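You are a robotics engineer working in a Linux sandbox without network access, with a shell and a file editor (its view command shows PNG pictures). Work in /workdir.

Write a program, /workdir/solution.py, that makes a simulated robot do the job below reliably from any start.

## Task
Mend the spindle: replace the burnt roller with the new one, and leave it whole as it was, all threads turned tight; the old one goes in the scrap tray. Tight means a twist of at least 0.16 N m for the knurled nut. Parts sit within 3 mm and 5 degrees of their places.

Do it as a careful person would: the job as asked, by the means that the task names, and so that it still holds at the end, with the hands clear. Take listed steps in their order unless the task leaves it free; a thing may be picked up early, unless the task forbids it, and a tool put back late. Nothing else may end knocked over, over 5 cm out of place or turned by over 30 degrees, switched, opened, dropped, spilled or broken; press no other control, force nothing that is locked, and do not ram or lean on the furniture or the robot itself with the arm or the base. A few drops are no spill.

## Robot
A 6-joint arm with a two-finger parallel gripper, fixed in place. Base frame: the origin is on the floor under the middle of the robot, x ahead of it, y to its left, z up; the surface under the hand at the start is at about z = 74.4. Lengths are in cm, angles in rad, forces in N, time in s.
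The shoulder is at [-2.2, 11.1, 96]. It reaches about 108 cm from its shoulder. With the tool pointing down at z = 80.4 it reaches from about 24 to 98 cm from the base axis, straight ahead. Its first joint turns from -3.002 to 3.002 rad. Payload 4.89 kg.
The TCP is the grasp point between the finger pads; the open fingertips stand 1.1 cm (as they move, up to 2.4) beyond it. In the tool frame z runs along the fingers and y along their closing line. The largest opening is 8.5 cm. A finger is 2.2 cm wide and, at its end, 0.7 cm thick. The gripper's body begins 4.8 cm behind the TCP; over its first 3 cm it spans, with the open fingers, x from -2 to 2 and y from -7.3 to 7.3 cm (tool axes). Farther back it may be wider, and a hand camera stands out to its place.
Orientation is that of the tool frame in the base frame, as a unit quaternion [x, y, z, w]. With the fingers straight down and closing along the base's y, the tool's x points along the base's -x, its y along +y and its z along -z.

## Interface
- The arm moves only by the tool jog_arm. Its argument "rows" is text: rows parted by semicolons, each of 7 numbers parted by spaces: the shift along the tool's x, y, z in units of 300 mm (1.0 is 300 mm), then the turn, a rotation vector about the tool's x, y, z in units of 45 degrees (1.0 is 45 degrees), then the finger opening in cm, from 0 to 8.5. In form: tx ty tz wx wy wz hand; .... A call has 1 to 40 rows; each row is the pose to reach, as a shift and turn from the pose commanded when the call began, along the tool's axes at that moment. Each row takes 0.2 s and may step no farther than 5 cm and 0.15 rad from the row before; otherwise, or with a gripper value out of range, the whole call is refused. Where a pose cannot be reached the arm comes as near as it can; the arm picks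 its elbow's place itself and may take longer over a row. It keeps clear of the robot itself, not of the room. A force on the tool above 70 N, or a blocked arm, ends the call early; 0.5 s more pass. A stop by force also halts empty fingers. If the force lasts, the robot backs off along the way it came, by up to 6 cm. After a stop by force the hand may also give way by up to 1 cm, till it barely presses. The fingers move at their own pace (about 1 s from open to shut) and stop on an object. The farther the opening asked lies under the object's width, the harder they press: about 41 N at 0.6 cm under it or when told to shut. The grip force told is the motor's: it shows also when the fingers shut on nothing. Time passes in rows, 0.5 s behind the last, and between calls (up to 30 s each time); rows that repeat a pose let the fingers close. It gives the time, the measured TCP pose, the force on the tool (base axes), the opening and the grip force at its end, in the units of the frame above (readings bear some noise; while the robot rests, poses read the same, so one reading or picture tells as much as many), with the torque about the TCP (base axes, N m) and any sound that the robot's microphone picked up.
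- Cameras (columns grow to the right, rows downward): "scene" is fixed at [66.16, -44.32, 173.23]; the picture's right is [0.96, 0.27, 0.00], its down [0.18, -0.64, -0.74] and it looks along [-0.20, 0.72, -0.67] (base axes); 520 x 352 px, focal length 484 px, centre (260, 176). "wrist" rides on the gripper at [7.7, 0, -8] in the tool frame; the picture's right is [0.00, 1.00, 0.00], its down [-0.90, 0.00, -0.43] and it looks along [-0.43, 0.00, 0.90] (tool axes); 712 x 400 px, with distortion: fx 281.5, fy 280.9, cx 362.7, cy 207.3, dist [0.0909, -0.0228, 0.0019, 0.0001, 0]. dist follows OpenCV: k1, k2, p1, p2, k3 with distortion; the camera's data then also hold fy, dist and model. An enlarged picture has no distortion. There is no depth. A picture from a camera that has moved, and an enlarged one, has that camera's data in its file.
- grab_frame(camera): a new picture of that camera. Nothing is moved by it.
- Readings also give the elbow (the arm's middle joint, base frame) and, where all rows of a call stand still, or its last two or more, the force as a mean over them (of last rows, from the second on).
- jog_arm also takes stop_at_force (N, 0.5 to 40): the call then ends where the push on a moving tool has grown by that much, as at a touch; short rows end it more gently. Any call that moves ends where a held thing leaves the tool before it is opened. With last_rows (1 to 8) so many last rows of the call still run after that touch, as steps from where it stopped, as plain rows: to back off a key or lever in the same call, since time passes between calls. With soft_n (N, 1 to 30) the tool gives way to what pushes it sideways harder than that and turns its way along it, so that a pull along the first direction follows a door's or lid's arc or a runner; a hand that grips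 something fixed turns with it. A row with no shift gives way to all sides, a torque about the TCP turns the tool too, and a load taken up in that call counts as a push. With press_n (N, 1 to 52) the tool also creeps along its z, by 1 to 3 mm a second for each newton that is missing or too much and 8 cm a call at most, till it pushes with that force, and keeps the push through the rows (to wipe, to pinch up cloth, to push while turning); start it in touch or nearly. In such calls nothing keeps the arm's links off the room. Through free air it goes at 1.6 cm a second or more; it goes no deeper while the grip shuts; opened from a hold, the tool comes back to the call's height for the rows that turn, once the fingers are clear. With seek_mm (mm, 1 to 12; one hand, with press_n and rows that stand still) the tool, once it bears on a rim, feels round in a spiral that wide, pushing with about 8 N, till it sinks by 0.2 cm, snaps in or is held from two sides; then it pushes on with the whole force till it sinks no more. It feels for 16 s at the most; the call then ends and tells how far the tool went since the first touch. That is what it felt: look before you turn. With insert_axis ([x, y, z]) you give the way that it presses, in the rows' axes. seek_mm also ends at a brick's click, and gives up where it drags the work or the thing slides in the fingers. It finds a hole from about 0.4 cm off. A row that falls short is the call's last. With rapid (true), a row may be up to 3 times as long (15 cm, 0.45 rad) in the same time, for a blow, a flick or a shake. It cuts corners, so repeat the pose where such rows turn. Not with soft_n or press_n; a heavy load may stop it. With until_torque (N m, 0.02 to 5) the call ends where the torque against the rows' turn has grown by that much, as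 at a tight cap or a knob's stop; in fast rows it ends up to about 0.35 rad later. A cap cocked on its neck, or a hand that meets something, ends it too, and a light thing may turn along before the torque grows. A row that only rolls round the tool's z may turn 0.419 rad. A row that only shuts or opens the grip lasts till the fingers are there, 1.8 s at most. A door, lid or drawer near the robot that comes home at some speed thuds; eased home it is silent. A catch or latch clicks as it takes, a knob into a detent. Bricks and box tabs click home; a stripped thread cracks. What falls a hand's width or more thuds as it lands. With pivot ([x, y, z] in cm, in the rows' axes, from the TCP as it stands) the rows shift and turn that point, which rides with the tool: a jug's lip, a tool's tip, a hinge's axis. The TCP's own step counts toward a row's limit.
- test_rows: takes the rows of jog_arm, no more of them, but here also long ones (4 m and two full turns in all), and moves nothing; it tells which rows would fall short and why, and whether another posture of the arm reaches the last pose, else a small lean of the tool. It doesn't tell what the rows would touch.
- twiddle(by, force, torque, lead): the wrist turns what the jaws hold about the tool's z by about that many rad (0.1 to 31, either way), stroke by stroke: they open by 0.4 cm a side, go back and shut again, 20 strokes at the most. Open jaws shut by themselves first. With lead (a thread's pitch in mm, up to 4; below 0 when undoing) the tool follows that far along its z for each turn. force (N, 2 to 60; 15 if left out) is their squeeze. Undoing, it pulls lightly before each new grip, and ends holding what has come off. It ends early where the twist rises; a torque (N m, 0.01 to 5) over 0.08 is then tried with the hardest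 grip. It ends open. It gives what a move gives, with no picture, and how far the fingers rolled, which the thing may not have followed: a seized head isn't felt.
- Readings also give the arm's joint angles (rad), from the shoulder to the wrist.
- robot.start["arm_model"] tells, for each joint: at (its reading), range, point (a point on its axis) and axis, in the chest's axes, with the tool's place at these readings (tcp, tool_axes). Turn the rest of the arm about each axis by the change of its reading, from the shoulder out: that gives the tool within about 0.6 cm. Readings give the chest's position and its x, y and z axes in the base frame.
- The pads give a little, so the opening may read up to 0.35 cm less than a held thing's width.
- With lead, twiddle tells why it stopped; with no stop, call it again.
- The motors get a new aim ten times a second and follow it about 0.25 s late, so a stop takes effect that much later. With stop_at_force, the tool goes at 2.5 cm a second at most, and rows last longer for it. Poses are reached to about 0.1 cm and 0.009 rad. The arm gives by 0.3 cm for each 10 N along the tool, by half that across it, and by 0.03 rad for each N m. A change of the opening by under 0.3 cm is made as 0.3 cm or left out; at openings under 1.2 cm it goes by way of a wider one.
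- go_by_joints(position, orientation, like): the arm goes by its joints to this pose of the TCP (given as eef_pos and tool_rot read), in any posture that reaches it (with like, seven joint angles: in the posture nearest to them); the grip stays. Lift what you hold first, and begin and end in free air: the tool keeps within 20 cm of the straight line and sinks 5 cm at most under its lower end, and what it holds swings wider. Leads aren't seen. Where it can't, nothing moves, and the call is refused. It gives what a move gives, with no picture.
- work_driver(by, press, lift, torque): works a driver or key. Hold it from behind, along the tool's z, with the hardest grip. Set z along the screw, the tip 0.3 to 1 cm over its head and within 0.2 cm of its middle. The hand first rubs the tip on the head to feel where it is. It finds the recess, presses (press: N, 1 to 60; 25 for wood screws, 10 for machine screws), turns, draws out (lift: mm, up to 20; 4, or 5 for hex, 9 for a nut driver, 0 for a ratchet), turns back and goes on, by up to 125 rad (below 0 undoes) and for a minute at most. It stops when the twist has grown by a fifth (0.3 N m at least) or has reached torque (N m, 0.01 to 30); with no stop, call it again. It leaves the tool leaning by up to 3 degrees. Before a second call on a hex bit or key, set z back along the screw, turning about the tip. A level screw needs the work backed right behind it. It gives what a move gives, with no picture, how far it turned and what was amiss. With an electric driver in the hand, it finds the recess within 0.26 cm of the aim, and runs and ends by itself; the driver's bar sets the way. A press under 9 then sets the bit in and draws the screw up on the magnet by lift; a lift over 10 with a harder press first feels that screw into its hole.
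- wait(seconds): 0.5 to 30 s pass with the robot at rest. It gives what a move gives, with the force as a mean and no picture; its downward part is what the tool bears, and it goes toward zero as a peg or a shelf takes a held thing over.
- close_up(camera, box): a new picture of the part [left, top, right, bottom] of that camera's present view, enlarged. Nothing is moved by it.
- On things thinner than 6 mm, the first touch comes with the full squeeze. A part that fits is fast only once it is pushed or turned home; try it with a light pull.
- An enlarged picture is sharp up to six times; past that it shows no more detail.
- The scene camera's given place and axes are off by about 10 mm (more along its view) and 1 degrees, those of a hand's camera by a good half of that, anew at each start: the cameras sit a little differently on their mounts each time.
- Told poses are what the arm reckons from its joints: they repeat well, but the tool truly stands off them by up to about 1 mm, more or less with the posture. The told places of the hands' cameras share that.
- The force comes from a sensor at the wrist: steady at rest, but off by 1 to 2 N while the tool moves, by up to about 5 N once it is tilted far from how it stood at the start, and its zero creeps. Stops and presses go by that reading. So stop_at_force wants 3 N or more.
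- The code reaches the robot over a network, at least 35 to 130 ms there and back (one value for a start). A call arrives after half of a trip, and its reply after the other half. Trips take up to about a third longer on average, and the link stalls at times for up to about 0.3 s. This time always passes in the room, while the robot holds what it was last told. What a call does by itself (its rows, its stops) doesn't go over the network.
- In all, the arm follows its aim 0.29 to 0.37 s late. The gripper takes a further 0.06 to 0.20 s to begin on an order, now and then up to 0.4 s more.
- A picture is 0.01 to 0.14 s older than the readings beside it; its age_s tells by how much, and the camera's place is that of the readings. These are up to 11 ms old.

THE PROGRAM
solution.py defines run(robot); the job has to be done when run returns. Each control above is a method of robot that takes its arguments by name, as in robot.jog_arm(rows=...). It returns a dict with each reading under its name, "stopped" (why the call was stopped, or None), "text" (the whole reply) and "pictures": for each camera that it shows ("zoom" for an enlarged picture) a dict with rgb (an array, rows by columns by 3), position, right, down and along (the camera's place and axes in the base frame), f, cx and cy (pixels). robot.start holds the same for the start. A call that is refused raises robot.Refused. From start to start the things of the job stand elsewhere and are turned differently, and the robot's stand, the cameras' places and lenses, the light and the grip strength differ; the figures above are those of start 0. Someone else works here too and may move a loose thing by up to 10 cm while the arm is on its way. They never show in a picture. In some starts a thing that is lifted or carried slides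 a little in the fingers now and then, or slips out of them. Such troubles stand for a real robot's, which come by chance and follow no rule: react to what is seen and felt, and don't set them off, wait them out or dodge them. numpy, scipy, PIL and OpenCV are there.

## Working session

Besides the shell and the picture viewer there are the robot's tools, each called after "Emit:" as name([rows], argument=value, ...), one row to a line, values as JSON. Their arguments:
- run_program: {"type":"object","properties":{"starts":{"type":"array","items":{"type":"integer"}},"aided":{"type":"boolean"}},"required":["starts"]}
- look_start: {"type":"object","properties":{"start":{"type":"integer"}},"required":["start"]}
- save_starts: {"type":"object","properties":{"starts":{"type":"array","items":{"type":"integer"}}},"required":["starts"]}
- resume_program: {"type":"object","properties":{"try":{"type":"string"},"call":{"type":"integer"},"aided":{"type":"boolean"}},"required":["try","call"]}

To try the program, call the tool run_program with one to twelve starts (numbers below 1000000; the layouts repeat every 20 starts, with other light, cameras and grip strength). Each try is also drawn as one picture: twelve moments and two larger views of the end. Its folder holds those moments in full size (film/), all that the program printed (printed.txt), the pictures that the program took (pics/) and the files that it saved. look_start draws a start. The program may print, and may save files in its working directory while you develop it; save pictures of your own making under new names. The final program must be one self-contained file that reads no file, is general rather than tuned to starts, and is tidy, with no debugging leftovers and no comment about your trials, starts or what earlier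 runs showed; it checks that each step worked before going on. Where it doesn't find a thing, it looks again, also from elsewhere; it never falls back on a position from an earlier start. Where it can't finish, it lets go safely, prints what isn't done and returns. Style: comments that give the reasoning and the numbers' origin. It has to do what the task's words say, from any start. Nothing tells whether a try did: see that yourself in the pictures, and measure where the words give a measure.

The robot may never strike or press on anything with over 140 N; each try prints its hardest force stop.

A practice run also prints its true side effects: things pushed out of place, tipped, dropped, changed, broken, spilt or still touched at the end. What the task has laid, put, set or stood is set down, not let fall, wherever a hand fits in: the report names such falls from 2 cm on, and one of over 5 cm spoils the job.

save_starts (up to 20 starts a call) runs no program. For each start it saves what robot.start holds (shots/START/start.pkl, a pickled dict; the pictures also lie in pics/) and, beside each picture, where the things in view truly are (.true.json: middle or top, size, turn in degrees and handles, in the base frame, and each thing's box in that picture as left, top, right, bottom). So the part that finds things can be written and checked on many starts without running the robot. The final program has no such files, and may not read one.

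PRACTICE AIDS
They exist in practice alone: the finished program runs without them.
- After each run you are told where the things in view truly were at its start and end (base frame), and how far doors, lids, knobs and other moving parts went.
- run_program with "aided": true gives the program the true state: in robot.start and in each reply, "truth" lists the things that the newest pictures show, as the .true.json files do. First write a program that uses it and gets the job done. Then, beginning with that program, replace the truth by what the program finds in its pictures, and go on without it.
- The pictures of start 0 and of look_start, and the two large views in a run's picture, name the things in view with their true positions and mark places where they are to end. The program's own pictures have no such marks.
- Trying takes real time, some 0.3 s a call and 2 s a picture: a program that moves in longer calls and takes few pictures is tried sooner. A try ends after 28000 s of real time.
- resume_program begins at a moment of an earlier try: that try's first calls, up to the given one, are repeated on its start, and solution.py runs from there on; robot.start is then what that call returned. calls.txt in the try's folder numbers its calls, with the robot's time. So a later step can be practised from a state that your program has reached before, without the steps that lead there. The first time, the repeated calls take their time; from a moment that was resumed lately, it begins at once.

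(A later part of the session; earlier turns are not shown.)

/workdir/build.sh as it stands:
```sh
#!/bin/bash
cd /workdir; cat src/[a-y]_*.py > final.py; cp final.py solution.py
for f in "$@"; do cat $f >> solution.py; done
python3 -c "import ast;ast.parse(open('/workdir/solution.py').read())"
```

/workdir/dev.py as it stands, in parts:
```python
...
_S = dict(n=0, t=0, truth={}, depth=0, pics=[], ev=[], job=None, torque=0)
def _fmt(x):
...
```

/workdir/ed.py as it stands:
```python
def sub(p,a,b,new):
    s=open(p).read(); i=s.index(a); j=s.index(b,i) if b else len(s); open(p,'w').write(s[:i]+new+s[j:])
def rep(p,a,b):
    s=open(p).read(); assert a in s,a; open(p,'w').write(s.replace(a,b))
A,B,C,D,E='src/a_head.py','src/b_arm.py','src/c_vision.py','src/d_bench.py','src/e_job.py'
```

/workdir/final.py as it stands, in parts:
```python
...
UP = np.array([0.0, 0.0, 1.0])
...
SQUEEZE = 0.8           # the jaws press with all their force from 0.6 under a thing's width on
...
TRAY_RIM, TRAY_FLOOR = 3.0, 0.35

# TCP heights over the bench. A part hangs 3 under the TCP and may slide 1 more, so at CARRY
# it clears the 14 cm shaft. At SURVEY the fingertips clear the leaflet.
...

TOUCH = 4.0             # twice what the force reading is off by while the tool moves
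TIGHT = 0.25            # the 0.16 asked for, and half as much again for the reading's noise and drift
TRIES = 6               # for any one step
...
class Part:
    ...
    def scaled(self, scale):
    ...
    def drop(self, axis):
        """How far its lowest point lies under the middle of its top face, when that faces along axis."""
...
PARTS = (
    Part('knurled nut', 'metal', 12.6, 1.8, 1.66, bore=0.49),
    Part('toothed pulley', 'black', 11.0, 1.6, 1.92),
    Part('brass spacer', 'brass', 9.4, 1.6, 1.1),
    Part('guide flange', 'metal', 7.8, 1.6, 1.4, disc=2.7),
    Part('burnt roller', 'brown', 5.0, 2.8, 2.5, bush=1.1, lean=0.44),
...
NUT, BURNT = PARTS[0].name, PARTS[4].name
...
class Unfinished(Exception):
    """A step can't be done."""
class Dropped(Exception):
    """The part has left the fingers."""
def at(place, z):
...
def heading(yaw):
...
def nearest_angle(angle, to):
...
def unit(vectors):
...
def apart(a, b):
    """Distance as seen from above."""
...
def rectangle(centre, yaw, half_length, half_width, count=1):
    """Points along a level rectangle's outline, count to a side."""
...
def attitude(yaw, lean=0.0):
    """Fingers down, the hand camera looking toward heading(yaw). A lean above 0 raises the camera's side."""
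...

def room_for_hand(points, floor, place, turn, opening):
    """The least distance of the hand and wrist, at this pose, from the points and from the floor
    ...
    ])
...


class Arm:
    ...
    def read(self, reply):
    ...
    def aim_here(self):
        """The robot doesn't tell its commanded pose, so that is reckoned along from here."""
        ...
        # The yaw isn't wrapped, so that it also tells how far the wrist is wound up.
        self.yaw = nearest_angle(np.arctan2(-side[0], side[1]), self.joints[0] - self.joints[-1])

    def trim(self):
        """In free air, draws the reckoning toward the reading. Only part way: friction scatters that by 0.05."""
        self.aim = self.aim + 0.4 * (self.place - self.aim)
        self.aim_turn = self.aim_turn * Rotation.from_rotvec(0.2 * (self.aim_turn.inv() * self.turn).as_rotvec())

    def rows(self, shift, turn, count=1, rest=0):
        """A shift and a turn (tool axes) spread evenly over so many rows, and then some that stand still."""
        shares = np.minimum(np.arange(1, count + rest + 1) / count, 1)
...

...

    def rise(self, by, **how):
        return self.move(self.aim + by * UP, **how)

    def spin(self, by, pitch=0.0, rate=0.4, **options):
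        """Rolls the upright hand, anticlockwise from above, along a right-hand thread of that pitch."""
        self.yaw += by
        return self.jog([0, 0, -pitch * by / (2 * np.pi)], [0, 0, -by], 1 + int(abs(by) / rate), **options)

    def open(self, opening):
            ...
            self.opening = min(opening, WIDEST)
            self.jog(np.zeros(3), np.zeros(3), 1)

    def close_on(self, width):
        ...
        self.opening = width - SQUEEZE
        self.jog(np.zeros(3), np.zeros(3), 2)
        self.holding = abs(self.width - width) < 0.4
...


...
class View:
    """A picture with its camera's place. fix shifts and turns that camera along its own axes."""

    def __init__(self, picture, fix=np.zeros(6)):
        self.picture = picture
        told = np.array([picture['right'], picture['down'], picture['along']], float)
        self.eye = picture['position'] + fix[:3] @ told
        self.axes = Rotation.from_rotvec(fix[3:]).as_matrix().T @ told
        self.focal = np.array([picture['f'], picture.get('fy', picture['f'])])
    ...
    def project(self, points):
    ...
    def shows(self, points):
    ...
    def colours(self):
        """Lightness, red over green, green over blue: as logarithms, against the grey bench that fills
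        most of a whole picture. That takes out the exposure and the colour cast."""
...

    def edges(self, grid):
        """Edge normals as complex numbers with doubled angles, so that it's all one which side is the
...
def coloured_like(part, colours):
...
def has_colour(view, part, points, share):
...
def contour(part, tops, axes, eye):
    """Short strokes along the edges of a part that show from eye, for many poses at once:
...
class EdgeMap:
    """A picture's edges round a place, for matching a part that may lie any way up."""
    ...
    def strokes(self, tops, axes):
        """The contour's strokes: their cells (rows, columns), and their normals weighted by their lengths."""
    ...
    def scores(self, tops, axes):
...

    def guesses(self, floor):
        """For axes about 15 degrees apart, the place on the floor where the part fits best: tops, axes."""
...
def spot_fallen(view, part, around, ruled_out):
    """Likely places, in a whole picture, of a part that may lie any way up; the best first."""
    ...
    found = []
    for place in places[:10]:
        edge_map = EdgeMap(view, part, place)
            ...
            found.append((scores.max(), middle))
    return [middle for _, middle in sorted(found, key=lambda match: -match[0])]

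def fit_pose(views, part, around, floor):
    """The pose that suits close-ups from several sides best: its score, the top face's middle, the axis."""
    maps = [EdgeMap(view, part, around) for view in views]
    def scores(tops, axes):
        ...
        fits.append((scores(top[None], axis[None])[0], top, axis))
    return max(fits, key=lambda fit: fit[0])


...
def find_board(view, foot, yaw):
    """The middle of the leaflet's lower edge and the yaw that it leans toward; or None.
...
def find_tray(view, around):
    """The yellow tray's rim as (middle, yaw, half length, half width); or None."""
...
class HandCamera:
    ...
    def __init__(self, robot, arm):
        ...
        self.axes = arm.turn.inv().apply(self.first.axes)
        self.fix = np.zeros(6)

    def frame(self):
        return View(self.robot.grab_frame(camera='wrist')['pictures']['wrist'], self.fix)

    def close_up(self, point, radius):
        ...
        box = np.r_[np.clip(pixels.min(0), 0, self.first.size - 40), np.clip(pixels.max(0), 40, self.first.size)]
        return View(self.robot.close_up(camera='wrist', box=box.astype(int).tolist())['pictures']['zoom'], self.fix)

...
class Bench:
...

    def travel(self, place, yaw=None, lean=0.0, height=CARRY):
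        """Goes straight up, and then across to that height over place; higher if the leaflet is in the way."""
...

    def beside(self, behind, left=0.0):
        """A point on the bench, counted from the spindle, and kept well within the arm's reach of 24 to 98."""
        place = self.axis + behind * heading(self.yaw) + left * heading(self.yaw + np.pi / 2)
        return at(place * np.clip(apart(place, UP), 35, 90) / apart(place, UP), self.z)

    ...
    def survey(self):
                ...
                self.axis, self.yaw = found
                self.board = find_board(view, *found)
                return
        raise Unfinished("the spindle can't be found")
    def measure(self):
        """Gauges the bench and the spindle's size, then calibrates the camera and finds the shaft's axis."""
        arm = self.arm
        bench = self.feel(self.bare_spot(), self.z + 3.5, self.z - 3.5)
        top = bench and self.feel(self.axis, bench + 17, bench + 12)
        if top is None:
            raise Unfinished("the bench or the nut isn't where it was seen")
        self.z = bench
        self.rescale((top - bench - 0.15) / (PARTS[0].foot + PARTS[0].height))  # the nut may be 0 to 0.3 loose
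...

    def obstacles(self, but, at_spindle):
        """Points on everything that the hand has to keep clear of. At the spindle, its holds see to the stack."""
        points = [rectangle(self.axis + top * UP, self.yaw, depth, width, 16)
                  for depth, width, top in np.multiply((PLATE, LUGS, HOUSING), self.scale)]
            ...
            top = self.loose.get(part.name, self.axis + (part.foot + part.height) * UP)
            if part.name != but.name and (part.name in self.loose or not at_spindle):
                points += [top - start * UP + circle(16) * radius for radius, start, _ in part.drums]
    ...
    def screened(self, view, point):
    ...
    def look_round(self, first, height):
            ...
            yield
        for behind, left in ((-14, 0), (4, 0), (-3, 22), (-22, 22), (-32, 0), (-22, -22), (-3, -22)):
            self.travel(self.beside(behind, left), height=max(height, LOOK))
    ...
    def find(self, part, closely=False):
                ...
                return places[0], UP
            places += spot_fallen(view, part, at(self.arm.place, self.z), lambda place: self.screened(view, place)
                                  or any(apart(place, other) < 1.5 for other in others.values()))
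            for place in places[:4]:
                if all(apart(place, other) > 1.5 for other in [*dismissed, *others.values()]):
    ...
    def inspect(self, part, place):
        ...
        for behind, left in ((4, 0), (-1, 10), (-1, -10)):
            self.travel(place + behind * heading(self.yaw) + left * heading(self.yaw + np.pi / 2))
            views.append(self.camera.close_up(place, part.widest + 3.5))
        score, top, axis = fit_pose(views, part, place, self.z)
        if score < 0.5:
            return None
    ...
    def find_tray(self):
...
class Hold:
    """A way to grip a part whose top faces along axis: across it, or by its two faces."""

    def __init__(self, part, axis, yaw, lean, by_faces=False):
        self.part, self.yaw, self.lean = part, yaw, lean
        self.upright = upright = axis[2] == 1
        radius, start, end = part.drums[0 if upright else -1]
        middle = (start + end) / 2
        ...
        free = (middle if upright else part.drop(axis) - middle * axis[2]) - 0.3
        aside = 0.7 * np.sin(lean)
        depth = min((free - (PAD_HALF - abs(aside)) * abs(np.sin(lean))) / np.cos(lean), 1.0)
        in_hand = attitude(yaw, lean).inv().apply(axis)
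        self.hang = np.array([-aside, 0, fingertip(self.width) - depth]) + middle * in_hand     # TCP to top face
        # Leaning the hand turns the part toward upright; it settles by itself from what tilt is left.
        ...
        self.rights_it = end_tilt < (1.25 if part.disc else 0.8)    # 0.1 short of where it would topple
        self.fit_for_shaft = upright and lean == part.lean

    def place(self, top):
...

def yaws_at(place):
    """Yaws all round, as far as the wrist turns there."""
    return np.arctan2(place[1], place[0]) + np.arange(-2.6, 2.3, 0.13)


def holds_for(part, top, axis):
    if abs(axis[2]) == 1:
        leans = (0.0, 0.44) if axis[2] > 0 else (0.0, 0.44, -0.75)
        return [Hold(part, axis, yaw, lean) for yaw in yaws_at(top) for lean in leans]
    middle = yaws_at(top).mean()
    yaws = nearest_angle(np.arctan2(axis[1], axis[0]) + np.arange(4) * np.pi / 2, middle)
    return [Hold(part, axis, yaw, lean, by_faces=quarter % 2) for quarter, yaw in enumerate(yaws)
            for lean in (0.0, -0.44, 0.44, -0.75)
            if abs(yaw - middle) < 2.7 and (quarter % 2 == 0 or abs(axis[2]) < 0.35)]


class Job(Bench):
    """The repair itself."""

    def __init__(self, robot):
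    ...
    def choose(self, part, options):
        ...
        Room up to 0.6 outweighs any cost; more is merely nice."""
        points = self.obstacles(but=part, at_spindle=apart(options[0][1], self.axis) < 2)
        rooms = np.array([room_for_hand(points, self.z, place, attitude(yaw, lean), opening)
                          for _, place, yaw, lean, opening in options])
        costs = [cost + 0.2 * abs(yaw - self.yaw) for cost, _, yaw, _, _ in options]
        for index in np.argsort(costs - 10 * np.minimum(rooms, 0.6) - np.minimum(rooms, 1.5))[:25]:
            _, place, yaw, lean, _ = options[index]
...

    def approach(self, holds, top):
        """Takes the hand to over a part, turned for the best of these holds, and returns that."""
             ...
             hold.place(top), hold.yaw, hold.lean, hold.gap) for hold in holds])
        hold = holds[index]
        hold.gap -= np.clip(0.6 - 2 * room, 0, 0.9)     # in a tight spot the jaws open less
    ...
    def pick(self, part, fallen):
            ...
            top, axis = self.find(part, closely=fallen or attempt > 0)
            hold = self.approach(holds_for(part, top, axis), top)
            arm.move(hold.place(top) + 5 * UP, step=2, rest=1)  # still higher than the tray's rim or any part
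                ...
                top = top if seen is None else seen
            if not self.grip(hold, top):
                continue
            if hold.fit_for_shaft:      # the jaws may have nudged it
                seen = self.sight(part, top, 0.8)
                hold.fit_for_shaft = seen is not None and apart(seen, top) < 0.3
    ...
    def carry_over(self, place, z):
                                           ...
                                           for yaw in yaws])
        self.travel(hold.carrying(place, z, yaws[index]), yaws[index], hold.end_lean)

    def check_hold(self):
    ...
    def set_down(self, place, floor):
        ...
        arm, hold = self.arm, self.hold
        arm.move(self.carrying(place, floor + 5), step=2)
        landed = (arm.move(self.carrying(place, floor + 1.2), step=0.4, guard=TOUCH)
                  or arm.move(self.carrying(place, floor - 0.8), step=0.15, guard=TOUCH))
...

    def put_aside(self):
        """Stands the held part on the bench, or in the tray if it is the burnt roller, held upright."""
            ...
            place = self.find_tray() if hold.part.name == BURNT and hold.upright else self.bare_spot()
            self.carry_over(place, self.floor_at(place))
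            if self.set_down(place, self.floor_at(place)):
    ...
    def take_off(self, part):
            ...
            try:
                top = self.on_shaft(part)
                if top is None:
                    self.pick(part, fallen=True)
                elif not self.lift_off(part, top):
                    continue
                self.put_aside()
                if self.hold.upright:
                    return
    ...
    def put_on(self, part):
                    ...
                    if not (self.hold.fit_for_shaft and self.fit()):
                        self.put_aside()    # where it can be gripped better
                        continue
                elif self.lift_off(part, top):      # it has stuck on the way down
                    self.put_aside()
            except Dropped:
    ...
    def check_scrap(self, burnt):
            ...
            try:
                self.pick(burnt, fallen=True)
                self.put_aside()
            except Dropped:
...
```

```bash
cd /workdir && nproc && cat > h.py <<'E'
import pickle,re,glob,cv2,numpy as np
from final import *
np.set_printoptions(precision=2,suppress=True,linewidth=200)
def load(run):
    D=pickle.load(open(f'runs/{run}/data.pkl','rb')); T={}
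    for d in D:
        for t in d['truth'] or []:
            if 'centre' in t: T[t['name']]=t
        d['T']=dict(T)
    return D
def view(d):
    return View({**d['pic'],'rgb':cv2.imdecode(d['pic']['rgb'],1)},d['fix'] if d['key']!='scene' else np.zeros(6))
def inspections(run):
    D=load(run)
    for l in open(f'runs/{run}/printed.txt'):
        m=re.match(r'#\s+(\d+) inspect \(([a-z ]+) \[(.*?)\]',l)
        if m:
            n=int(m[1]); z=[d for d in D if d['n']>n and d['key']=='zoom'][:3]
            w=[d for d in D if d['n']<=n and d['key']=='wrist'][-1]
            if len(z)==3: yield n,[p for p in PARTS if p.name==m[2]][0].scaled(z[0]['scale']),np.array(m[3].split(),float),z,w
E
python3 - <<'E'
from h import *
for run in ('014_start125','014_start126'):
    D=load(run)
    for d in [d for d in D if d['key']=='wrist'][::4]:
        v=view(d); print(d['n'],d['place'],np.median(v.picture['rgb'].reshape(-1,3),0),end=' | ')
    print()
    for d in [d for d in D if d['key']=='zoom'][8::9]:
        v=view(d); print(d['n'],np.median(v.picture['rgb'].reshape(-1,3),0),end=' | ')
    print()
E
```

```text
2
2 [ 58.88  32.32 107.47] [125. 134. 118.] | 56 [ 49.34  22.35 107.82] [137. 149. 134.] | 188 [47.15 20.33 94.86] [130. 142. 127.] | 254 [47.29 20.31 94.83] [135. 147. 132.] | 341 [57.12 28.4  94.87] [117. 126. 111.] | 414 [ 49.33  22.42 100.82] [128. 139. 124.] | 472 [59.05 30.42 94.88] [118. 126. 110.] | 517 [56.29 13.34 94.85] [125. 135. 122.] | 576 [59.25 30.44 94.85] [124. 133. 117.] | 641 [66.59 10.62 94.85] [130. 141. 126.] | 719 [56.85 30.65 94.86] [122. 132. 116.] | 797 [67.58 17.25 94.86] [133. 145. 129.] | 880 [58.26 30.5  94.86] [131. 141. 125.] | 906 [ 28.5   33.08 100.95] [119. 129. 115.] | 
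50 [143. 151. 137.] | 264 [ 97. 103.  96.] | 293 [141. 152. 137.] | 313 [149. 161. 146.] | 333 [ 98. 109.  95.] | 366 [88. 98. 91.] | 416 [148. 161. 146.] | 461 [114. 124. 112.] | 511 [148. 158. 143.] | 561 [139. 150. 137.] | 607 [133. 137.  96.] | 664 [145. 150. 106.] | 725 [138. 146.  89.] | 745 [140. 145.  86.] | 786 [137. 143.  64.] | 838 [124. 129.  84.] | 882 [140. 150. 102.] | 908 [139. 152. 138.] | 
2 [ 57.48  54.78 107.35] [174. 171. 159.] | 50 [ 48.45  42.6  107.52] [181. 180. 169.] | 152 [ 59.27  57.01 100.57] [175. 172. 161.] | 
132 [161. 151. 131.] | 154 [187. 181. 163.] | 
```

```bash
cd /workdir && cat > t7.py <<'E'
from h import *
import sys
out=[]
for run in sys.argv[1:]:
  for n,part,place,z,w in inspections(run):
    views=[view(d) for d in z]; W=view(w)
    score,top,axis=fit_pose(views,part,place,z[0]['z'])
    out.append((run,n,part,place,z,w,score,top,axis))
pickle.dump(out,open('insp.pkl','wb'))
E
time python3 t7.py 014_start125 014_start126
cat > t8.py <<'E'
from h import *
ims=[]
for run,n,part,place,z,w,score,top,axis in pickle.load(open('insp.pkl','rb')):
    if score<0.42: continue
    views=[view(d) for d in z]; W=view(w)
    grey=np.median(np.log(W.picture['rgb'][::4,::4]+8.),axis=(0,1))
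    mid=top-axis*part.height/2; t=z[-1]['T'][part.name]; err=np.linalg.norm(mid-t['centre'])
    vals=[];wts=[];ang=[];col=[]
    for v in views:
        e=EdgeMap(v,part,place); cells,nm=e.strokes(top[None],axis[None])
        vals.append((map_coordinates(e.edges,cells,order=1)*nm.conj()).real[0]); wts.append(abs(nm[0])); ang.append(np.angle(nm[0]))
        logs=np.log(v.picture['rgb']+8.)-grey
        v.colours=np.dstack([logs.mean(-1), logs[..., 0] - logs[..., 1], logs[..., 1] - logs[..., 2]])
        body=mid+0.8*(contour(part,top[None],axis[None],v.eye)[0][0,32*(1+bool(part.bush)):]-mid)
        c,r=np.clip(v.project(body).round().astype(int),0,v.size-1).T
        col.append(coloured_like(part,v.colours[r,c]).mean())
    vals,wts,ang=map(np.array,(vals,wts,ang))
    bore=vals[:,:32].sum()/wts[:,:32].sum()
    dirs=[(vals*k).sum()/(wts*k).sum() for a in np.arange(8)*np.pi/4 for k in [np.maximum(np.cos(ang-a),0)**2]]
    print(run[-3:],n,part.name[:8].ljust(8),'OK ' if err<0.6 else '   ','%.2f err %.1f tilt %d low %.1f'%(score,err,np.degrees(np.arccos(axis[2])),top[2]-part.drop(axis)-z[0]['z']),'bore %.2f dir %.2f'%(bore,min(dirs)),'views',vals.sum(1),'col %.2f'%np.mean(col))
E
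python3 t8.py
```

```text
125 48 new roll OK  0.97 err 0.1 tilt 0 low 0.1 bore 0.96 dir 0.96 views [0.95 0.98 0.98] col 1.00
125 246 new roll OK  0.96 err 0.1 tilt 0 low -0.1 bore 0.95 dir 0.95 views [0.93 0.98 0.97] col 1.00
125 301 knurled      0.48 err 132.4 tilt 72 low 0.2 bore 0.75 dir -0.08 views [0.23 0.61 0.61] col 0.48
125 333 knurled      0.48 err 132.4 tilt 69 low 0.7 bore 0.63 dir -0.12 views [0.13 0.64 0.69] col 0.36
125 341 knurled      0.53 err 131.8 tilt 72 low 0.4 bore 0.69 dir -0.14 views [0.19 0.72 0.7 ] col 0.79
125 360 knurled      0.46 err 131.5 tilt 72 low 0.4 bore 0.73 dir -0.10 views [0.23 0.57 0.57] col 0.42
125 366 knurled      0.50 err 131.8 tilt 72 low -0.1 bore 0.69 dir -0.05 views [0.27 0.62 0.61] col 0.55
125 414 toothed  OK  0.80 err 0.1 tilt 0 low 0.1 bore 0.95 dir 0.79 views [0.87 0.77 0.77] col 1.00
125 443 brass sp OK  0.89 err 0.1 tilt 2 low -0.1 bore 0.95 dir 0.87 views [0.93 0.88 0.87] col 1.00
125 480 guide fl OK  0.80 err 0.0 tilt 0 low -0.0 bore 0.94 dir 0.78 views [0.89 0.73 0.78] col 1.00
125 509 new roll OK  0.88 err 0.1 tilt 89 low -0.1 bore 0.80 dir 0.85 views [0.76 0.95 0.92] col 1.00
125 517 new roll OK  0.89 err 0.1 tilt 89 low -0.1 bore 0.86 dir 0.87 views [0.78 0.96 0.93] col 1.00
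125 547 new roll OK  0.97 err 0.1 tilt 0 low 0.0 bore 0.96 dir 0.95 views [0.94 0.98 0.98] col 1.00
125 576 toothed  OK  0.63 err 0.1 tilt 89 low -0.1 bore 0.45 dir 0.46 views [0.62 0.65 0.62] col 1.00
125 584 toothed  OK  0.65 err 0.1 tilt 90 low -0.1 bore 0.49 dir 0.49 views [0.65 0.66 0.65] col 1.00
125 603 toothed  OK  0.67 err 0.2 tilt 89 low 0.0 bore 0.49 dir 0.53 views [0.66 0.69 0.67] col 1.00
125 622 toothed  OK  0.65 err 0.1 tilt 89 low 0.0 bore 0.49 dir 0.49 views [0.64 0.65 0.65] col 1.00
125 641 toothed  OK  0.64 err 0.2 tilt 90 low 0.0 bore 0.49 dir 0.49 views [0.64 0.66 0.63] col 1.00
125 660 toothed  OK  0.65 err 0.1 tilt 90 low -0.0 bore 0.50 dir 0.48 views [0.64 0.65 0.66] col 1.00
125 679 toothed  OK  0.64 err 0.2 tilt 89 low 0.0 bore 0.49 dir 0.52 views [0.65 0.65 0.63] col 1.00
125 725 brass sp     0.44 err 64.0 tilt 61 low 1.7 bore 0.73 dir 0.20 views [0.35 0.59 0.37] col 1.00
125 731 brass sp     0.51 err 56.2 tilt 85 low 1.7 bore 0.76 dir 0.13 views [0.61 0.29 0.63] col 1.00
125 739 brass sp     0.60 err 58.5 tilt 101 low 1.0 bore 0.65 dir 0.29 views [0.75 0.3  0.74] col 0.02
125 763 brass sp     0.52 err 56.2 tilt 82 low 1.6 bore 0.80 dir 0.14 views [0.6  0.33 0.63] col 1.00
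125 780 brass sp     0.52 err 56.2 tilt 82 low 1.6 bore 0.81 dir 0.14 views [0.61 0.34 0.61] col 1.00
125 797 brass sp     0.52 err 56.2 tilt 81 low 1.5 bore 0.80 dir 0.14 views [0.59 0.34 0.62] col 1.00
125 814 brass sp     0.60 err 58.5 tilt 101 low 0.8 bore 0.65 dir 0.24 views [0.76 0.32 0.71] col 0.01
125 832 brass sp     0.48 err 64.6 tilt 93 low 1.4 bore 0.84 dir 0.18 views [0.63 0.28 0.52] col 1.00
125 844 brass sp     0.52 err 56.2 tilt 82 low 1.5 bore 0.83 dir 0.13 views [0.61 0.36 0.6 ] col 1.00
125 906 guide fl OK  0.78 err 0.0 tilt 0 low 0.0 bore 0.95 dir 0.74 views [0.83 0.72 0.78] col 1.00
126 136 knurled      0.42 err 1222.1 tilt 84 low -0.4 bore 0.50 dir 0.20 views [0.6  0.28 0.39] col 0.11
126 152 knurled      0.58 err 1237.4 tilt 67 low -0.0 bore 0.99 dir -0.01 views [0.58 0.58 0.58] col 1.00
126 176 knurled      0.69 err 1246.7 tilt 89 low 0.5 bore 1.00 dir -0.05 views [0.7  0.69 0.69] col 0.80
real	0m19.225s
user	0m19.168s
sys	0m0.212s
```

```bash
cd /workdir && cp -r src src_014 && python3 - <<'E'
from ed import *
# ---- arm
sub(B,"    def rows(self, shift","    def rise(self",'''    def rows(self, steps):
        """Steps (shift, rotation vector) in the tool's axes, as jog_arm's text."""
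        scaled = np.array(steps) / np.repeat([30, np.pi / 4], 3)
        return ';'.join(' '.join(f'{value:.6f}' for value in (*row, self.opening)) for row in scaled)

    def step_to(self, pose):
        back = self.aim_turn.inv()
        return np.r_[back.apply(pose[:3] - self.aim), (back * attitude(*pose[3:])).as_rotvec()]

    def reaches(self, place, yaw, lean):
        text = self.robot.test_rows(rows=self.rows([self.step_to(np.r_[place, yaw, lean])]))['text']
        return 'fall short' not in text

    def jog(self, steps, **options):
        """Runs such steps, one to a row. Returns why they were stopped, or None."""
        reply = self.robot.jog_arm(rows=self.rows(steps), **options)
        self.read(reply)
        stopped, way = reply['stopped'], self.aim_turn.apply(steps[-1][:3])
        if 'out of reach' in reply['text']:
            self.aim_here()
        elif not stopped:
            self.aim, self.aim_turn = self.aim + way, self.aim_turn * Rotation.from_rotvec(steps[-1][3:])
        elif "row's line" in stopped:
            self.aim = self.aim + unit(way) * ((self.place - self.aim) @ unit(way))
        else:
            self.aim_here()
        # A held part keeps the jaws SQUEEZE wider than asked, less what the pads give.
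        if self.holding and (self.width < self.opening + 0.2 or 'left the tool' in (stopped or '')):
            self.holding = False
            raise Dropped()
        return stopped

    def follow(self, way, guard=None):
        """Goes through poses, one to a row. With guard, it stops at that push and returns True."""
        # A call takes 40 rows, and a rotation vector serves for less than half a turn.
        for leg in np.array_split(way, 1 + int(max(len(way) / 40, np.ptp(way[:, 3:], axis=0).sum() / 2.5))):
            self.yaw, self.lean = leg[-1, 3:]
            stopped = self.jog([self.step_to(pose) for pose in leg], **({'stop_at_force': guard} if guard else {}))
            if stopped and 'left the tool' in stopped:      # it had only clung to the open fingers
                return self.follow(way[np.linalg.norm(way - self.pose, axis=1).argmin():], guard)
            if stopped and not guard:
                raise Unfinished(f'the arm was stopped: {stopped}')
            if stopped:
                return True
        return False

    def move(self, place, step=4.0, rest=0, guard=None):
        """Goes straight to a place, step cm a row, and stands still there for so many rows."""
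        goal = np.r_[place, self.yaw, self.lean]
        return self.follow(spread([self.pose] + [goal] * (1 + rest), step), guard)

''')
rep(B,"return self.jog([0, 0, -pitch * by / (2 * np.pi)], [0, 0, -by], 1 + int(abs(by) / rate), **options)",
"""angles = np.linspace(0, -by, 2 + int(abs(by) / rate))[1:]
        return self.jog(np.outer(angles, [0, 0, pitch / (2 * np.pi), 0, 0, 1]), **options)""")
rep(B,"self.jog(np.zeros(3), np.zeros(3), 1)","self.jog(np.zeros((1, 6)))")
rep(B,"self.jog(np.zeros(3), np.zeros(3), 2)","self.jog(np.zeros((2, 6)))")
rep(B,"""        self.yaw = nearest_angle(np.arctan2(-side[0], side[1]), self.joints[0] - self.joints[-1])
""","""        self.yaw = nearest_angle(np.arctan2(-side[0], side[1]), self.joints[0] - self.joints[-1])
        lean = np.arcsin(self.turn.apply([-1, 0, 0])[2] * LEANSIGN)
        if abs(lean - self.lean) > 0.03:    # more than the arm gives: it was stopped while leaning over
            self.lean = lean

    @property
    def pose(self):
        return np.r_[self.aim, self.yaw, self.lean]
""")
rep(B,"def room_for_hand(",'''def spread(poses, step):
    """The way through these poses (x, y, z, yaw, lean), at most step cm and 0.14 rad to a row."""
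    legs = []
    for start, end in zip(np.array(poses), np.array(poses)[1:]):
        count = 1 + int(max(np.linalg.norm((end - start)[:3]) / step, np.linalg.norm((end - start)[3:]) / 0.14))
        legs.append(np.linspace(start, end, count + 1)[1:])
    return np.concatenate(legs)


def room_for_hand(''')
E
python3 - <<'E'
import numpy as np
from scipy.spatial.transform import Rotation
print(Rotation.from_euler('ZY', [0.3, np.pi + 0.5]).apply([1,0,0]))
E
```

```text
[-0.83838664 -0.25934338  0.47942554]
```

```bash
cd /workdir && python3 - <<'E'
from ed import *
sub(B,"        lean = np.arcsin(self.turn","\n    @property\n    def pose","")
sub(B,"        # A call takes 40 rows","            if stopped and 'left the tool' in stopped:",'''        # A call takes 40 rows, and a rotation vector serves for less than half a turn.
        for leg in np.array_split(way, 1 + int(max(len(way) / 31, np.ptp(way[:, 3:], axis=0).sum() / 2.5))):
            self.yaw, self.lean = leg[-1, 3:]
            steps = [self.step_to(pose) for pose in leg]
            # After a stop, the hand may have farther to turn than one row allows.
            steps[:1] = np.linspace(0, steps[0], 2 + int(np.linalg.norm(steps[0][3:]) / 0.149))[1:]
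            stopped = self.jog(steps, **({'stop_at_force': guard} if guard else {}))
''')

# ---- vision
rep(C,'''    """A picture with its camera's place. fix shifts and turns that camera along its own axes."""

    def __init__(self, picture, fix=np.zeros(6)):
        self.picture = picture
''','''    """A picture with its camera's place. fix shifts and turns that camera along its own axes.
    grey is the bench's colour; if it isn't given, the bench is taken to fill most of the picture."""

    def __init__(self, picture, fix=np.zeros(6), grey=None):
        self.picture = picture
        self.grey = np.median(picture['rgb'][::4, ::4], axis=(0, 1)) if grey is None else grey
''')
sub(C,'''        """Lightness, red over green''',"    def edges(self",'''        """Lightness, red over green, green over blue: as logarithms, against the grey bench.
        That takes out the exposure and the colour cast."""
        logs = np.log((self.picture['rgb'] + np.float32(8)) / np.float32(self.grey + 8))
        return np.dstack([logs.mean(-1), logs[..., 0] - logs[..., 1], logs[..., 1] - logs[..., 2]])

''')
rep(C,"        self.fix = np.zeros(6)\n\n    def frame","        self.fix, self.grey = np.zeros(6), None\n\n    def frame")
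rep(C,"['pictures']['wrist'], self.fix)","['pictures']['wrist'], self.fix, self.grey)")
rep(C,"        return View(self.robot.close_up(camera='wrist', box=box.astype(int).tolist())['pictures']['zoom'], self.fix)",
"        reply = self.robot.close_up(camera='wrist', box=box.astype(int).tolist())\n        return View(reply['pictures']['zoom'], self.fix, self.grey)")
rep(C,'''    def guesses(self, floor):''','''    def likeness(self, top, axis):
        """The score of the edges of that direction which fit worst, or 0 if the colour is wrong.
        The straight edges of other things may give a good score, but not in all directions."""
        part, middle = self.part, top - axis * self.part.height / 2
        body = middle + 0.8 * (contour(part, top[None], axis[None], self.view.eye)[0] - middle)
        cells, normals = self.strokes(top[None], axis[None])
        fits = (map_coordinates(self.edges, cells, order=1) * normals.conj()).real
        shares = np.maximum(np.cos(np.angle(normals) - np.arange(8)[:, None] * np.pi / 4), 0) ** 2
        return min((fits * shares).sum(1) / (abs(normals) * shares).sum(1)) * has_colour(self.view, part, body, 0.35)

    def guesses(self, floor):''')
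sub(C,"    for place in places[:10]:","    return [middle for _, middle",'''    for place in places[:12]:
        edge_map = EdgeMap(view, part, place)
        tops, axes = edge_map.guesses(around[2])
        best = np.argsort(-edge_map.scores(tops, axes))[:8]
        likeness, index = max((edge_map.likeness(tops[index], axes[index]), index) for index in best)
        if likeness > 0.2:
            found.append((likeness, tops[index] - axes[index] * part.height / 2))
''')
rep(C,"from several sides best: its score, the top","from several sides best: its likeness, the top")
rep(C,"    return max(fits, key=lambda fit: fit[0])\n","    _, top, axis = max(fits, key=lambda fit: fit[0])\n    return np.mean([edge_map.likeness(top, axis) for edge_map in maps]), top, axis\n")

# ---- bench
sub(D,"    def travel(self","    def beside(self",'''    def travel(self, place, yaw=None, lean=0.0, height=CARRY, hold=None):
        """Goes straight up, and then across to that height over place; higher where things are in the way.
        With a hold, it keeps as low as they allow, so that the part couldn't fall far."""
        arm, yaw = self.arm, self.yaw if yaw is None else yaw
        start, end = at(arm.aim, max(arm.aim[2], self.z + CARRY)), at(place, self.z + height)
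        # Far leans are for the two ends only: on the way they would swing the wrist about.
        first, last = np.clip([arm.lean, lean], 0, 0.5)
        way = spread([(*start, arm.yaw, arm.lean), (*start, arm.yaw, first), (*end, yaw, last), (*end, yaw, lean)], 2.5)
        points = self.obstacles(but=hold and hold.part)
        for pose in way:
            turn = attitude(*pose[3:])
            if hold:
                pose[2] = hold.lowest(pose[:3], turn, points, self.z)
            while len(points) and room_for_hand(points, self.z, pose[:3], turn, arm.opening) < CLEARANCE:
                pose[2] += 0.5
        rows = np.arange(len(way))
        way[:, 2] = (way[:, 2] - 3 * abs(rows - rows[:, None])).max(1)      # no more than 3 up or down in a row
        if abs(way[0, 2] - arm.aim[2]) > 0.3:
            arm.move(way[0, :3], step=3)
        arm.follow(way)
        arm.trim()

''')
rep(D,"                self.board = find_board(view, *found)\n","                self.board, self.camera.grey = find_board(view, *found), view.grey\n")
sub(D,"    def obstacles(self","        points = [rectangle(",'''    def obstacles(self, but, at_spindle=False):
        """Points on everything that the hand has to keep clear of. At the spindle, its holds see to the stack."""
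        if self.axis is None:
            return np.zeros((0, 3))
''')
rep(D,"if part.name != but.name and (","if not (but and but.name == part.name) and (")
rep(D,"for behind, left in ((-14, 0), (4, 0), (-3, 22), (-22, 22), (-32, 0), (-22, -22), (-3, -22)):",
"""for behind, left in ((-14, 0), (4, 0), (-3, 22), (-22, 22), (-32, 0), (-22, -22), (-3, -22),
                             (-25, -50), (0, -50), (22, -32), (22, 32), (0, 50), (-25, 50)):""")
rep(D,'''lambda place: self.screened(view, place)
                                  or any(''','''lambda place: self.screened(view, place)
                                  or not 26 < apart(place, UP) < 96     # the arm's reach
                                  or any(''')
rep(D,"        score, top, axis = fit_pose(views, part, place, self.z)\n        if score < 0.5:","        likeness, top, axis = fit_pose(views, part, place, self.z)\n        if likeness < 0.35:")
rep(D,"self.travel(place + behind * heading(self.yaw) + left * heading(self.yaw + np.pi / 2))\n            views","self.travel(self.beside(place, behind, left))\n            views")
sub(D,"    def beside(self","        return at(place * np.clip",'''    def beside(self, place, behind, left=0.0):
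        """A point on the bench, counted from a place, and kept well within the arm's reach of 24 to 98."""
        place = place + behind * heading(self.yaw) + left * heading(self.yaw + np.pi / 2)
''')
rep(D,"apart(place, UP), 35, 90)","apart(place, UP), 32, 92)")
for a in ('4','behind, left','-8','-17'):
    rep(D,f"self.beside({a})",f"self.beside(self.axis, {a})")
sub(A,"# TCP heights over the bench.","TOUCH = 4.0",'''# TCP heights over the bench. At CARRY the fingertips clear the spindle, at SURVEY the leaflet.
CARRY, LOOK, SURVEY = 20.0, 26.0, 33.0
CLEARANCE = 1.8         # kept in passing: a part may slide 1 in the fingers, and the arm cuts corners

''')
E
sed -i 's/\bCARRY\b/HOVER/g' src/*.py; grep -n "HOVER" src/*.py | wc -l
```

```text
7
```

```bash
cd /workdir && python3 - <<'E'
from ed import *
rep(E,'''across it, or by its two faces."""

    def __init__(self, part, axis, yaw, lean, by_faces=False):
        self.part, self.yaw, self.lean = part, yaw, lean
''','''across it, or by its two faces.
    A shift sets the pads off its middle, away from something that it lies against."""

    def __init__(self, part, axis, yaw, lean, shift=0.0, by_faces=False):
        self.part, self.yaw, self.lean, self.shift = part, yaw, lean, shift
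''')
rep(E,"aside = 0.7 * np.sin(lean)\n","aside = 0.7 * np.sin(lean) + shift\n")
rep(E,"        in_hand = attitude(yaw, lean).inv().apply(axis)\n","        self.axis = in_hand = attitude(yaw, lean).inv().apply(axis)\n")
rep(E,"upright and lean == part.lean\n","upright and lean == part.lean and not shift\n")
rep(E,'''

def yaws_at(place):''','''
    def lowest(self, place, turn, points, bench):
        """The lowest TCP height over place at which the part clears the points, and also the tray
        or any other part, as those may have been moved."""
        hang = turn.apply(self.hang)
        below = points[apart(points, place + hang) < self.part.widest + 2.5, 2].max(initial=bench + TRAY_RIM)
        return below + CLEARANCE + self.part.drop(turn.apply(self.axis)) - hang[2]

    def cost(self, failed):
        """What speaks against it: a second grip that it makes needful, an awkward hand, like holds that failed."""
        alike = sum(abs(self.yaw - other.yaw) + abs(self.lean - other.lean) + abs(self.shift - other.shift) < 0.4
                    for other in failed)
        return 2 * (not self.fit_for_shaft) + 2 * (not self.rights_it) + abs(self.lean) + abs(self.shift) + 5 * alike


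def yaws_at(place):''')
sub(E,"def holds_for(","\n\nclass Job",'''def holds_for(part, top, axis):
    styles = [(0.0, 0.0), (0.0, 0.7), (0.0, -0.7), (0.44, 0.0)]     # lean, shift
    if axis[2] < 1:
        styles += [(-0.44, 0.0), (-0.75, 0.0)]
    if abs(axis[2]) == 1:
        return [Hold(part, axis, yaw, *style) for yaw in yaws_at(top) for style in styles]
    middle = yaws_at(top).mean()
    yaws = nearest_angle(np.arctan2(axis[1], axis[0]) + np.arange(4) * np.pi / 2, middle)
    return [Hold(part, axis, yaw, *style, by_faces=quarter % 2) for quarter, yaw in enumerate(yaws) for style in styles
            if abs(yaw - middle) < 2.7 and (quarter % 2 == 0 or abs(axis[2]) < 0.35)]
''')
rep(E,'''        costs = [cost + 0.2 * abs(yaw - self.yaw) for cost, _, yaw, _, _ in options]
''','''        handiest = self.yaw if at_spindle else self.arm.yaw     # the axis was measured with the hand at self.yaw
        costs = [cost + 0.2 * abs(yaw - handiest) for cost, _, yaw, _, _ in options]
''')
rep(E,'''        points = self.obstacles(but=part, at_spindle=apart(options[0][1], self.axis) < 2)
''','''        at_spindle = apart(options[0][1], self.axis) < 2
        points = self.obstacles(part, at_spindle)
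''')
sub(E,"    def approach(self","        hold = holds[index]",'''    def approach(self, holds, top, failed=()):
        """Takes the hand to over a part, turned for the best of these holds, and returns that."""
        index, room = self.choose(holds[0].part, [(hold.cost(failed), hold.place(top), hold.yaw, hold.lean, hold.gap)
                                                  for hold in holds])
''')
rep(E,"        arm = self.arm\n        for attempt in range(TRIES):\n            top, axis = self.find","        arm, failed = self.arm, []\n        for attempt in range(TRIES):\n            top, axis = self.find")
rep(E,"holds_for(part, top, axis), top)","holds_for(part, top, axis), top, failed)")
rep(E,"            if not self.grip(hold, top):\n                continue\n","            if not self.grip(hold, top):\n                failed.append(hold)\n                continue\n")
rep(E,"yaws[index], hold.end_lean)\n","yaws[index], hold.end_lean, hold=hold)\n")
rep(E,"        arm.move(self.carrying(place, floor + 5), step=2)\n","")
sub(E,"    def put_aside(self","            self.carry_over(place, self.floor_at",'''    def put_aside(self, spot=None):
        """Stands the held part on the bench, or in the tray if it is the burnt roller, held upright.
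        A spot that was looked out beforehand saves carrying it up to a lookout."""
        hold = self.hold
        for attempt in range(TRIES):
            if hold.part.name == BURNT and hold.upright:
                place = self.find_tray() if attempt else self.tray[0]
            else:
                place = self.bare_spot() if attempt or spot is None else spot
''')
rep(E,'''            try:
                top = self.on_shaft(part)
''','''            try:
                spot = self.bare_spot()
                if part.name == BURNT:
                    self.find_tray()
                top = self.on_shaft(part)
''')
rep(E,'''                self.put_aside()
                if self.hold.upright:''','''                self.put_aside(spot)
                if self.hold.upright:''')
rep(E,'''            try:
                if top is None:
                    self.pick(part, fallen=attempt > 0)''','''            try:
                spot = self.bare_spot() if attempt else None
                if top is None:
                    self.pick(part, fallen=attempt > 0)''')
rep(E,"self.put_aside()    # where","self.put_aside(spot)    # where")
rep(E,"on the way down\n                    self.put_aside()","on the way down\n                    self.put_aside(spot)")
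rep(E,'''                self.pick(burnt, fallen=True)
                self.put_aside()''','''                spot = self.bare_spot()
                self.pick(burnt, fallen=True)
                self.put_aside(spot)''')
E
cat > dev_break.py <<'E'

# ---- development: measure the twist that it takes to move the nut on / undo it after the job
_m0 = Job.mend
def _m1(self):
    _m0(self)
    nut = self.parts[0]; top = at(self.axis, self.on_shaft(nut))
    hold = self.approach([Hold(nut, UP, yaw, 0.0) for yaw in yaws_at(top)], top)
    self.arm.move(hold.place(top) + 2 * UP, step=1.5); zero = self.steady_twist(); self.grip(hold, top)
    log = []
    for _ in range(16): self.arm.spin(0.015); log.append(self.arm.twist - zero)
    _S['ev'].append('BREAK ' + _fmt(log)); self.arm.open(6)
Job.mend = _m1
E
./build.sh dev.py && cat > t9.py <<'E'
from h import *
import sys,time
for run in sys.argv[1:]:
    D=load(run); L=open(f'runs/{run}/printed.txt').read().split('\n')
    finds=[(int(m[1]),m[2]) for l in L for m in [re.match(r'#\s+(\d+) find \(([a-z ]+)',l)] if m]
    stocks=[int(m[1]) for l in L for m in [re.match(r'#\s+(\d+) take_stock \(',l)] if m]
    for d in D:
        if d['n'] not in stocks or d['key']!='wrist': continue
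        name=[f for n,f in finds if n<d['n']][-1]; part=[p for p in PARTS if p.name==name][0].scaled(d['scale'])
        b=Bench.__new__(Bench); b.z,b.axis,b.board=d['z'],d['axis'],d['board']
        v=view(d); t0=time.time()
        r=spot_fallen(v,part,at(d['place'],d['z']),lambda p:b.screened(v,p) or not 26<apart(p,UP)<96)
        t=d['T'][name]; px=v.project(np.array(t['centre']))
        print(d['n'],name,t['tilt'],'visible' if v.shows(np.array(t['centre'])) and px[1]<256 and t['centre'][2]>70 else '-',[round(float(apart(p,t['centre'])),1) for p in r],'%.1fs'%(time.time()-t0))
E
python3 t9.py 014_start125 014_start126 | awk '{printf "%s | ", $0} END {print ""}'
```

```text
48 new roller 0 - [] 0.1s | 227 new roller 0 visible [0.1] 0.1s | 246 new roller 0 visible [0.1] 0.1s | 254 knurled nut 0 visible [0.2, 17.2, 10.3, 8.8] 0.6s | 275 knurled nut 180 - [107.1, 113.5, 103.1] 0.6s | 301 knurled nut 180 - [120.1, 113.6, 102.1, 103.4] 0.6s | 327 knurled nut 180 - [103.0] 0.6s | 341 knurled nut 180 - [113.1, 111.6] 0.6s | 360 knurled nut 180 - [112.4, 114.2, 116.1] 0.6s | 385 toothed pulley 0 visible [0.2] 0.3s | 406 toothed pulley 0 - [28.8] 0.4s | 414 toothed pulley 0 visible [0.1, 29.7] 0.6s | 422 brass spacer 0 visible [0.2, 12.8, 13.3] 0.3s | 443 brass spacer 0 visible [0.1, 21.3, 21.4, 31.3] 0.4s | 451 guide flange 0 visible [0.1, 13.6] 0.6s | 472 guide flange 0 - [20.6] 0.9s | 480 guide flange 0 visible [20.6, 0.1, 38.4] 0.9s | 488 new roller 0 visible [0.0] 0.1s | 509 new roller 90 visible [0.1, 0.1] 0.2s | 517 new roller 90 visible [0.1, 0.1] 0.2s | 547 new roller 0 visible [0.1] 0.1s | 555 toothed pulley 0 visible [0.1] 0.2s | 576 toothed pulley 90 visible [] 0.4s | 584 toothed pulley 90 visible [0.1, 8.5] 0.4s | 603 toothed pulley 90 visible [8.4, 0.0, 15.1] 0.5s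 | 622 toothed pulley 90 visible [0.4, 9.0, 16.0, 14.9] 0.4s | 641 toothed pulley 90 visible [0.4, 8.6, 16.0] 0.5s | 660 toothed pulley 90 visible [0.0, 8.5, 8.5, 14.9] 0.5s | 679 toothed pulley 90 visible [0.1, 8.5] 0.5s | 698 brass spacer 0 visible [0.2] 0.4s | 719 brass spacer 90 - [] 0.4s | 739 brass spacer 90 - [56.3, 64.1] 0.4s | 757 brass spacer 90 - [65.3, 56.0, 71.8] 0.4s | 780 brass spacer 90 - [56.2] 0.4s | 797 brass spacer 90 - [56.2, 64.1] 0.5s | 814 brass spacer 90 - [56.2, 64.1] 0.5s | 832 brass spacer 90 - [65.3, 56.0] 0.4s | 861 guide flange 0 visible [0.0, 23.4, 24.0] 0.5s | 880 guide flange 0 - [] 0.8s | 888 guide flange 0 - [14.5] 0.9s | 890 guide flange 0 - [] 0.8s | 892 guide flange 0 - [33.0] 0.9s | 906 guide flange 0 visible [0.0, 14.2] 0.9s | 48 new roller 0 visible [0.1] 0.1s | 130 knurled nut 90 - [] 0.6s | 144 knurled nut 90 - [] 0.6s | 152 knurled nut 90 - [1225.0] 0.6s | 176 knurled nut 90 - [] 0.1s | 
```

```bash
cd /workdir && python3 - <<'E'
from ed import *
rep(C,"        if likeness > 0.2:\n","        if likeness > 0.15:\n")
E
./build.sh dev.py dev_break.py; python3 - <<'E'
from h import *
D=load('014_start125'); d=[d for d in D if d['n']==576][0]; v=view(d); part=PARTS[1]
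c=np.array(d['T'][part.name]['centre']); e=EdgeMap(v,part,at(c,d['z']+part.height)); tops,axes=e.guesses(d['z']); s=e.scores(tops,axes)
for i in np.argsort(-s)[:14]: print('%.2f %.2f'%(s[i],e.likeness(tops[i],axes[i])),axes[i],tops[i]-axes[i]*.8-c)
E
```

```text
0.59 0.14 [0.83 0.5  0.26] [0.24 0.36 0.25]
0.49 0.12 [0.87 0.5  0.  ] [0.   0.24 0.11]
0.49 0.12 [-0.87 -0.5   0.  ] [0.   0.24 0.11]
0.44 0.03 [0.97 0.26 0.  ] [ 0.   -0.12  0.11]
0.44 0.03 [-0.97 -0.26  0.  ] [ 0.   -0.12  0.11]
0.36 0.05 [-0.71 -0.71  0.  ] [-0.36  1.2   0.11]
0.33 -0.02 [-0.89 -0.38  0.26] [-0.72  0.48  0.25]
0.33 -0.02 [0.66 0.71 0.26] [-0.48  1.68  0.25]
0.31 -0.06 [0.93 0.26 0.26] [-0.96  1.56  0.25]
0.30 -0.10 [0.83 0.26 0.5 ] [-0.84  2.4   0.26]
0.30 -0.00 [0.71 0.71 0.  ] [0.84 2.4  0.11]
0.28 0.18 [0.54 0.68 0.5 ] [-0.24  0.    0.26]
0.26 -0.14 [0.72 0.49 0.5 ] [-0.84  2.4   0.26]
0.26 0.13 [0.32 0.63 0.71] [-0.6   0.    0.12]
```

Emit:
run_program(starts=[122,127,128], aided=true)

```text
start 122: the program ran to its end; ended at 899 s after 570 calls; force stops 0; side effects: none; picture: runs/015_start122/film.png
truly, at the start (base frame, cm): new roller middle [52.0, 67.4, 76.0], turned 112.0 degrees; guide flange middle [53.2, 58.0, 83.0], turned -32.0 degrees; brass spacer middle [53.2, 58.0, 84.5], turned -32.0 degrees; toothed pulley middle [53.2, 58.0, 86.1], turned -32.0 degrees; knurled nut middle [53.2, 58.0, 87.7], turned -32.0 degrees; burnt roller middle [53.2, 58.0, 80.8], turned -32.0 degrees; scrap tray top [70.8, 49.2, 75.0], turned -57.0 degrees
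truly, at the end (base frame, cm): new roller middle [53.2, 58.0, 80.8], turned 100.0 degrees; guide flange middle [53.2, 58.0, 83.0], turned -31.0 degrees; brass spacer middle [53.2, 58.0, 84.5], turned -25.0 degrees; toothed pulley middle [53.2, 58.0, 86.1], turned -32.0 degrees; knurled nut middle [53.2, 58.0, 87.7], turned 84.0 degrees; burnt roller middle [71.0, 49.3, 76.4], turned 0.0 degrees; scrap tray top [70.8, 49.2, 75.0], turned -57.0 degrees; leaflet middle [64.5, 83.5, 87.9], turned -41.0 degrees; scrap tray middle [70.8, 49.2, 76.2], turned -57.0 degrees
                                                                                                                                                                                                                                                                                                                                                                                                                                                                                                                                                                                                                                                                                                                                                                                                                                                                                                                                                                                                                                                                                                                                                                                                                                                                                                                                                                                                                                                                                                                                                                                                                                                                                                                                                                                                                                                                                               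                                                                                                                                                                                                                                                                                                                                                                                                                                                         
SUMMARY calls 570 t 898.8 todo 0 twist (0.01 0.29) scatter 0.016 search9:new@293 no-sight:new@307 search10:new@308 pecks4:brass@396 BREAK (-0.01 -0.00 0.01 -0.17 -0.22 -0.28 -0.28 -0.28 -0.25 -0.24 -0.26 -0.22 -0.22 -0.18 -0.19 -0.19)

start 127: the program ran to its end; ended at 1124 s after 714 calls; force stops 0; side effects: none; picture: runs/015_start127/film.png
truly, at the start (base frame, cm): new roller middle [43.2, 44.2, 74.5], turned -116.0 degrees; guide flange middle [47.3, 54.9, 81.3], turned -41.0 degrees; brass spacer middle [47.3, 54.9, 82.8], turned -41.0 degrees; toothed pulley middle [47.3, 54.9, 84.3], turned -41.0 degrees; knurled nut middle [47.3, 54.9, 85.9], turned -41.0 degrees; burnt roller middle [47.3, 54.9, 79.2], turned -41.0 degrees; scrap tray top [57.1, 37.6, 73.6], turned -24.0 degrees
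truly, at the end (base frame, cm): new roller middle [47.3, 54.9, 79.2], turned 148.0 degrees; guide flange middle [47.4, 54.9, 81.3], turned -40.0 degrees; toothed pulley middle [47.4, 54.9, 84.3], turned -41.0 degrees; knurled nut middle [47.3, 54.9, 86.0], turned -117.0 degrees; burnt roller middle [57.0, 37.6, 74.9], turned -27.0 degrees; scrap tray top [57.1, 37.6, 73.6], turned -24.0 degrees; leaflet middle [72.1, 69.1, 86.5], turned -25.0 degrees; scrap tray middle [57.1, 37.6, 74.8], turned -24.0 degrees
                                                                                                                                                                                                                                                                                                                                                                                                                                                                                                                                                                                                                                                                                                                                                                                                                                                                                                                                                                                                                                                                                                                                                                                                                                                                                                                                                                                                                                                                                                                                                                                                                                                                                                                                                                                                                                                                                                                                                         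                                                                                                                                                                                                                                                        
SUMMARY calls 714 t 1123.6 todo 0 twist (0.01 0.27) scatter 0.020 no-sight:new@265 search10:new@266 no-lower_over_shaft:knurl@413 pecks28:knurl@413 no-fit:knurl@407 search9:knurl@483 no-lower_over_shaft:knurl@508 pecks28:knurl@508 no-fit:knurl@502 search9:knurl@574 BREAK (-0.24 -0.29 -0.29 -0.27 -0.24 -0.27 -0.27 -0.24 -0.21 -0.23 -0.21 -0.20 -0.18 -0.18 -0.17 -0.18)

start 128: the program ran to its end; ended at 776 s after 502 calls; force stops 0; side effects: none; picture: runs/015_start128/film.png
truly, at the start (base frame, cm): new roller middle [60.6, 16.6, 74.8], turned 67.0 degrees; guide flange middle [65.7, 22.7, 81.5], turned -58.0 degrees; brass spacer middle [65.7, 22.7, 83.0], turned -58.0 degrees; toothed pulley middle [65.7, 22.7, 84.5], turned -58.0 degrees; knurled nut middle [65.7, 22.7, 86.2], turned 139.0 degrees; burnt roller middle [65.7, 22.7, 79.5], turned -58.0 degrees; scrap tray top [76.4, 3.9, 73.9], turned -36.0 degrees; scrap tray middle [76.4, 3.9, 75.1], turned -36.0 degrees
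truly, at the end (base frame, cm): new roller middle [65.8, 22.7, 79.5], turned -126.0 degrees; guide flange middle [65.8, 22.7, 81.5], turned -59.0 degrees; toothed pulley middle [65.8, 22.7, 84.5], turned -59.0 degrees; knurled nut middle [65.7, 22.7, 86.2], turned -117.0 degrees; burnt roller middle [76.3, 3.9, 75.2], turned -37.0 degrees; scrap tray top [76.4, 3.9, 73.9], turned -36.0 degrees; leaflet middle [82.5, 45.0, 86.8], turned -64.0 degrees; scrap tray middle [76.4, 3.9, 75.1], turned -36.0 degrees
                                                                                                                                                                                                                                                                                                                                                                                                                                                                                                                                                                                                                                                                                                                                                                                                                                                                                                                                                                                                                                                                                                                                                                                                                                                                                                                                                                                                                                                                                                                                                                                                                                                                                                                                                                                                                                                                                                                                                           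                                                                                                                                                                                                                                                                                                                                                                                                                                                               
SUMMARY calls 502 t 775.9 todo 0 twist (0.00 0.31) scatter 0.013 BREAK (-0.19 -0.20 -0.22 -0.20 -0.18 -0.15 -0.13 -0.14 -0.06 -0.06 -0.16 -0.22 -0.28 -0.30 -0.30 -0.30)
```

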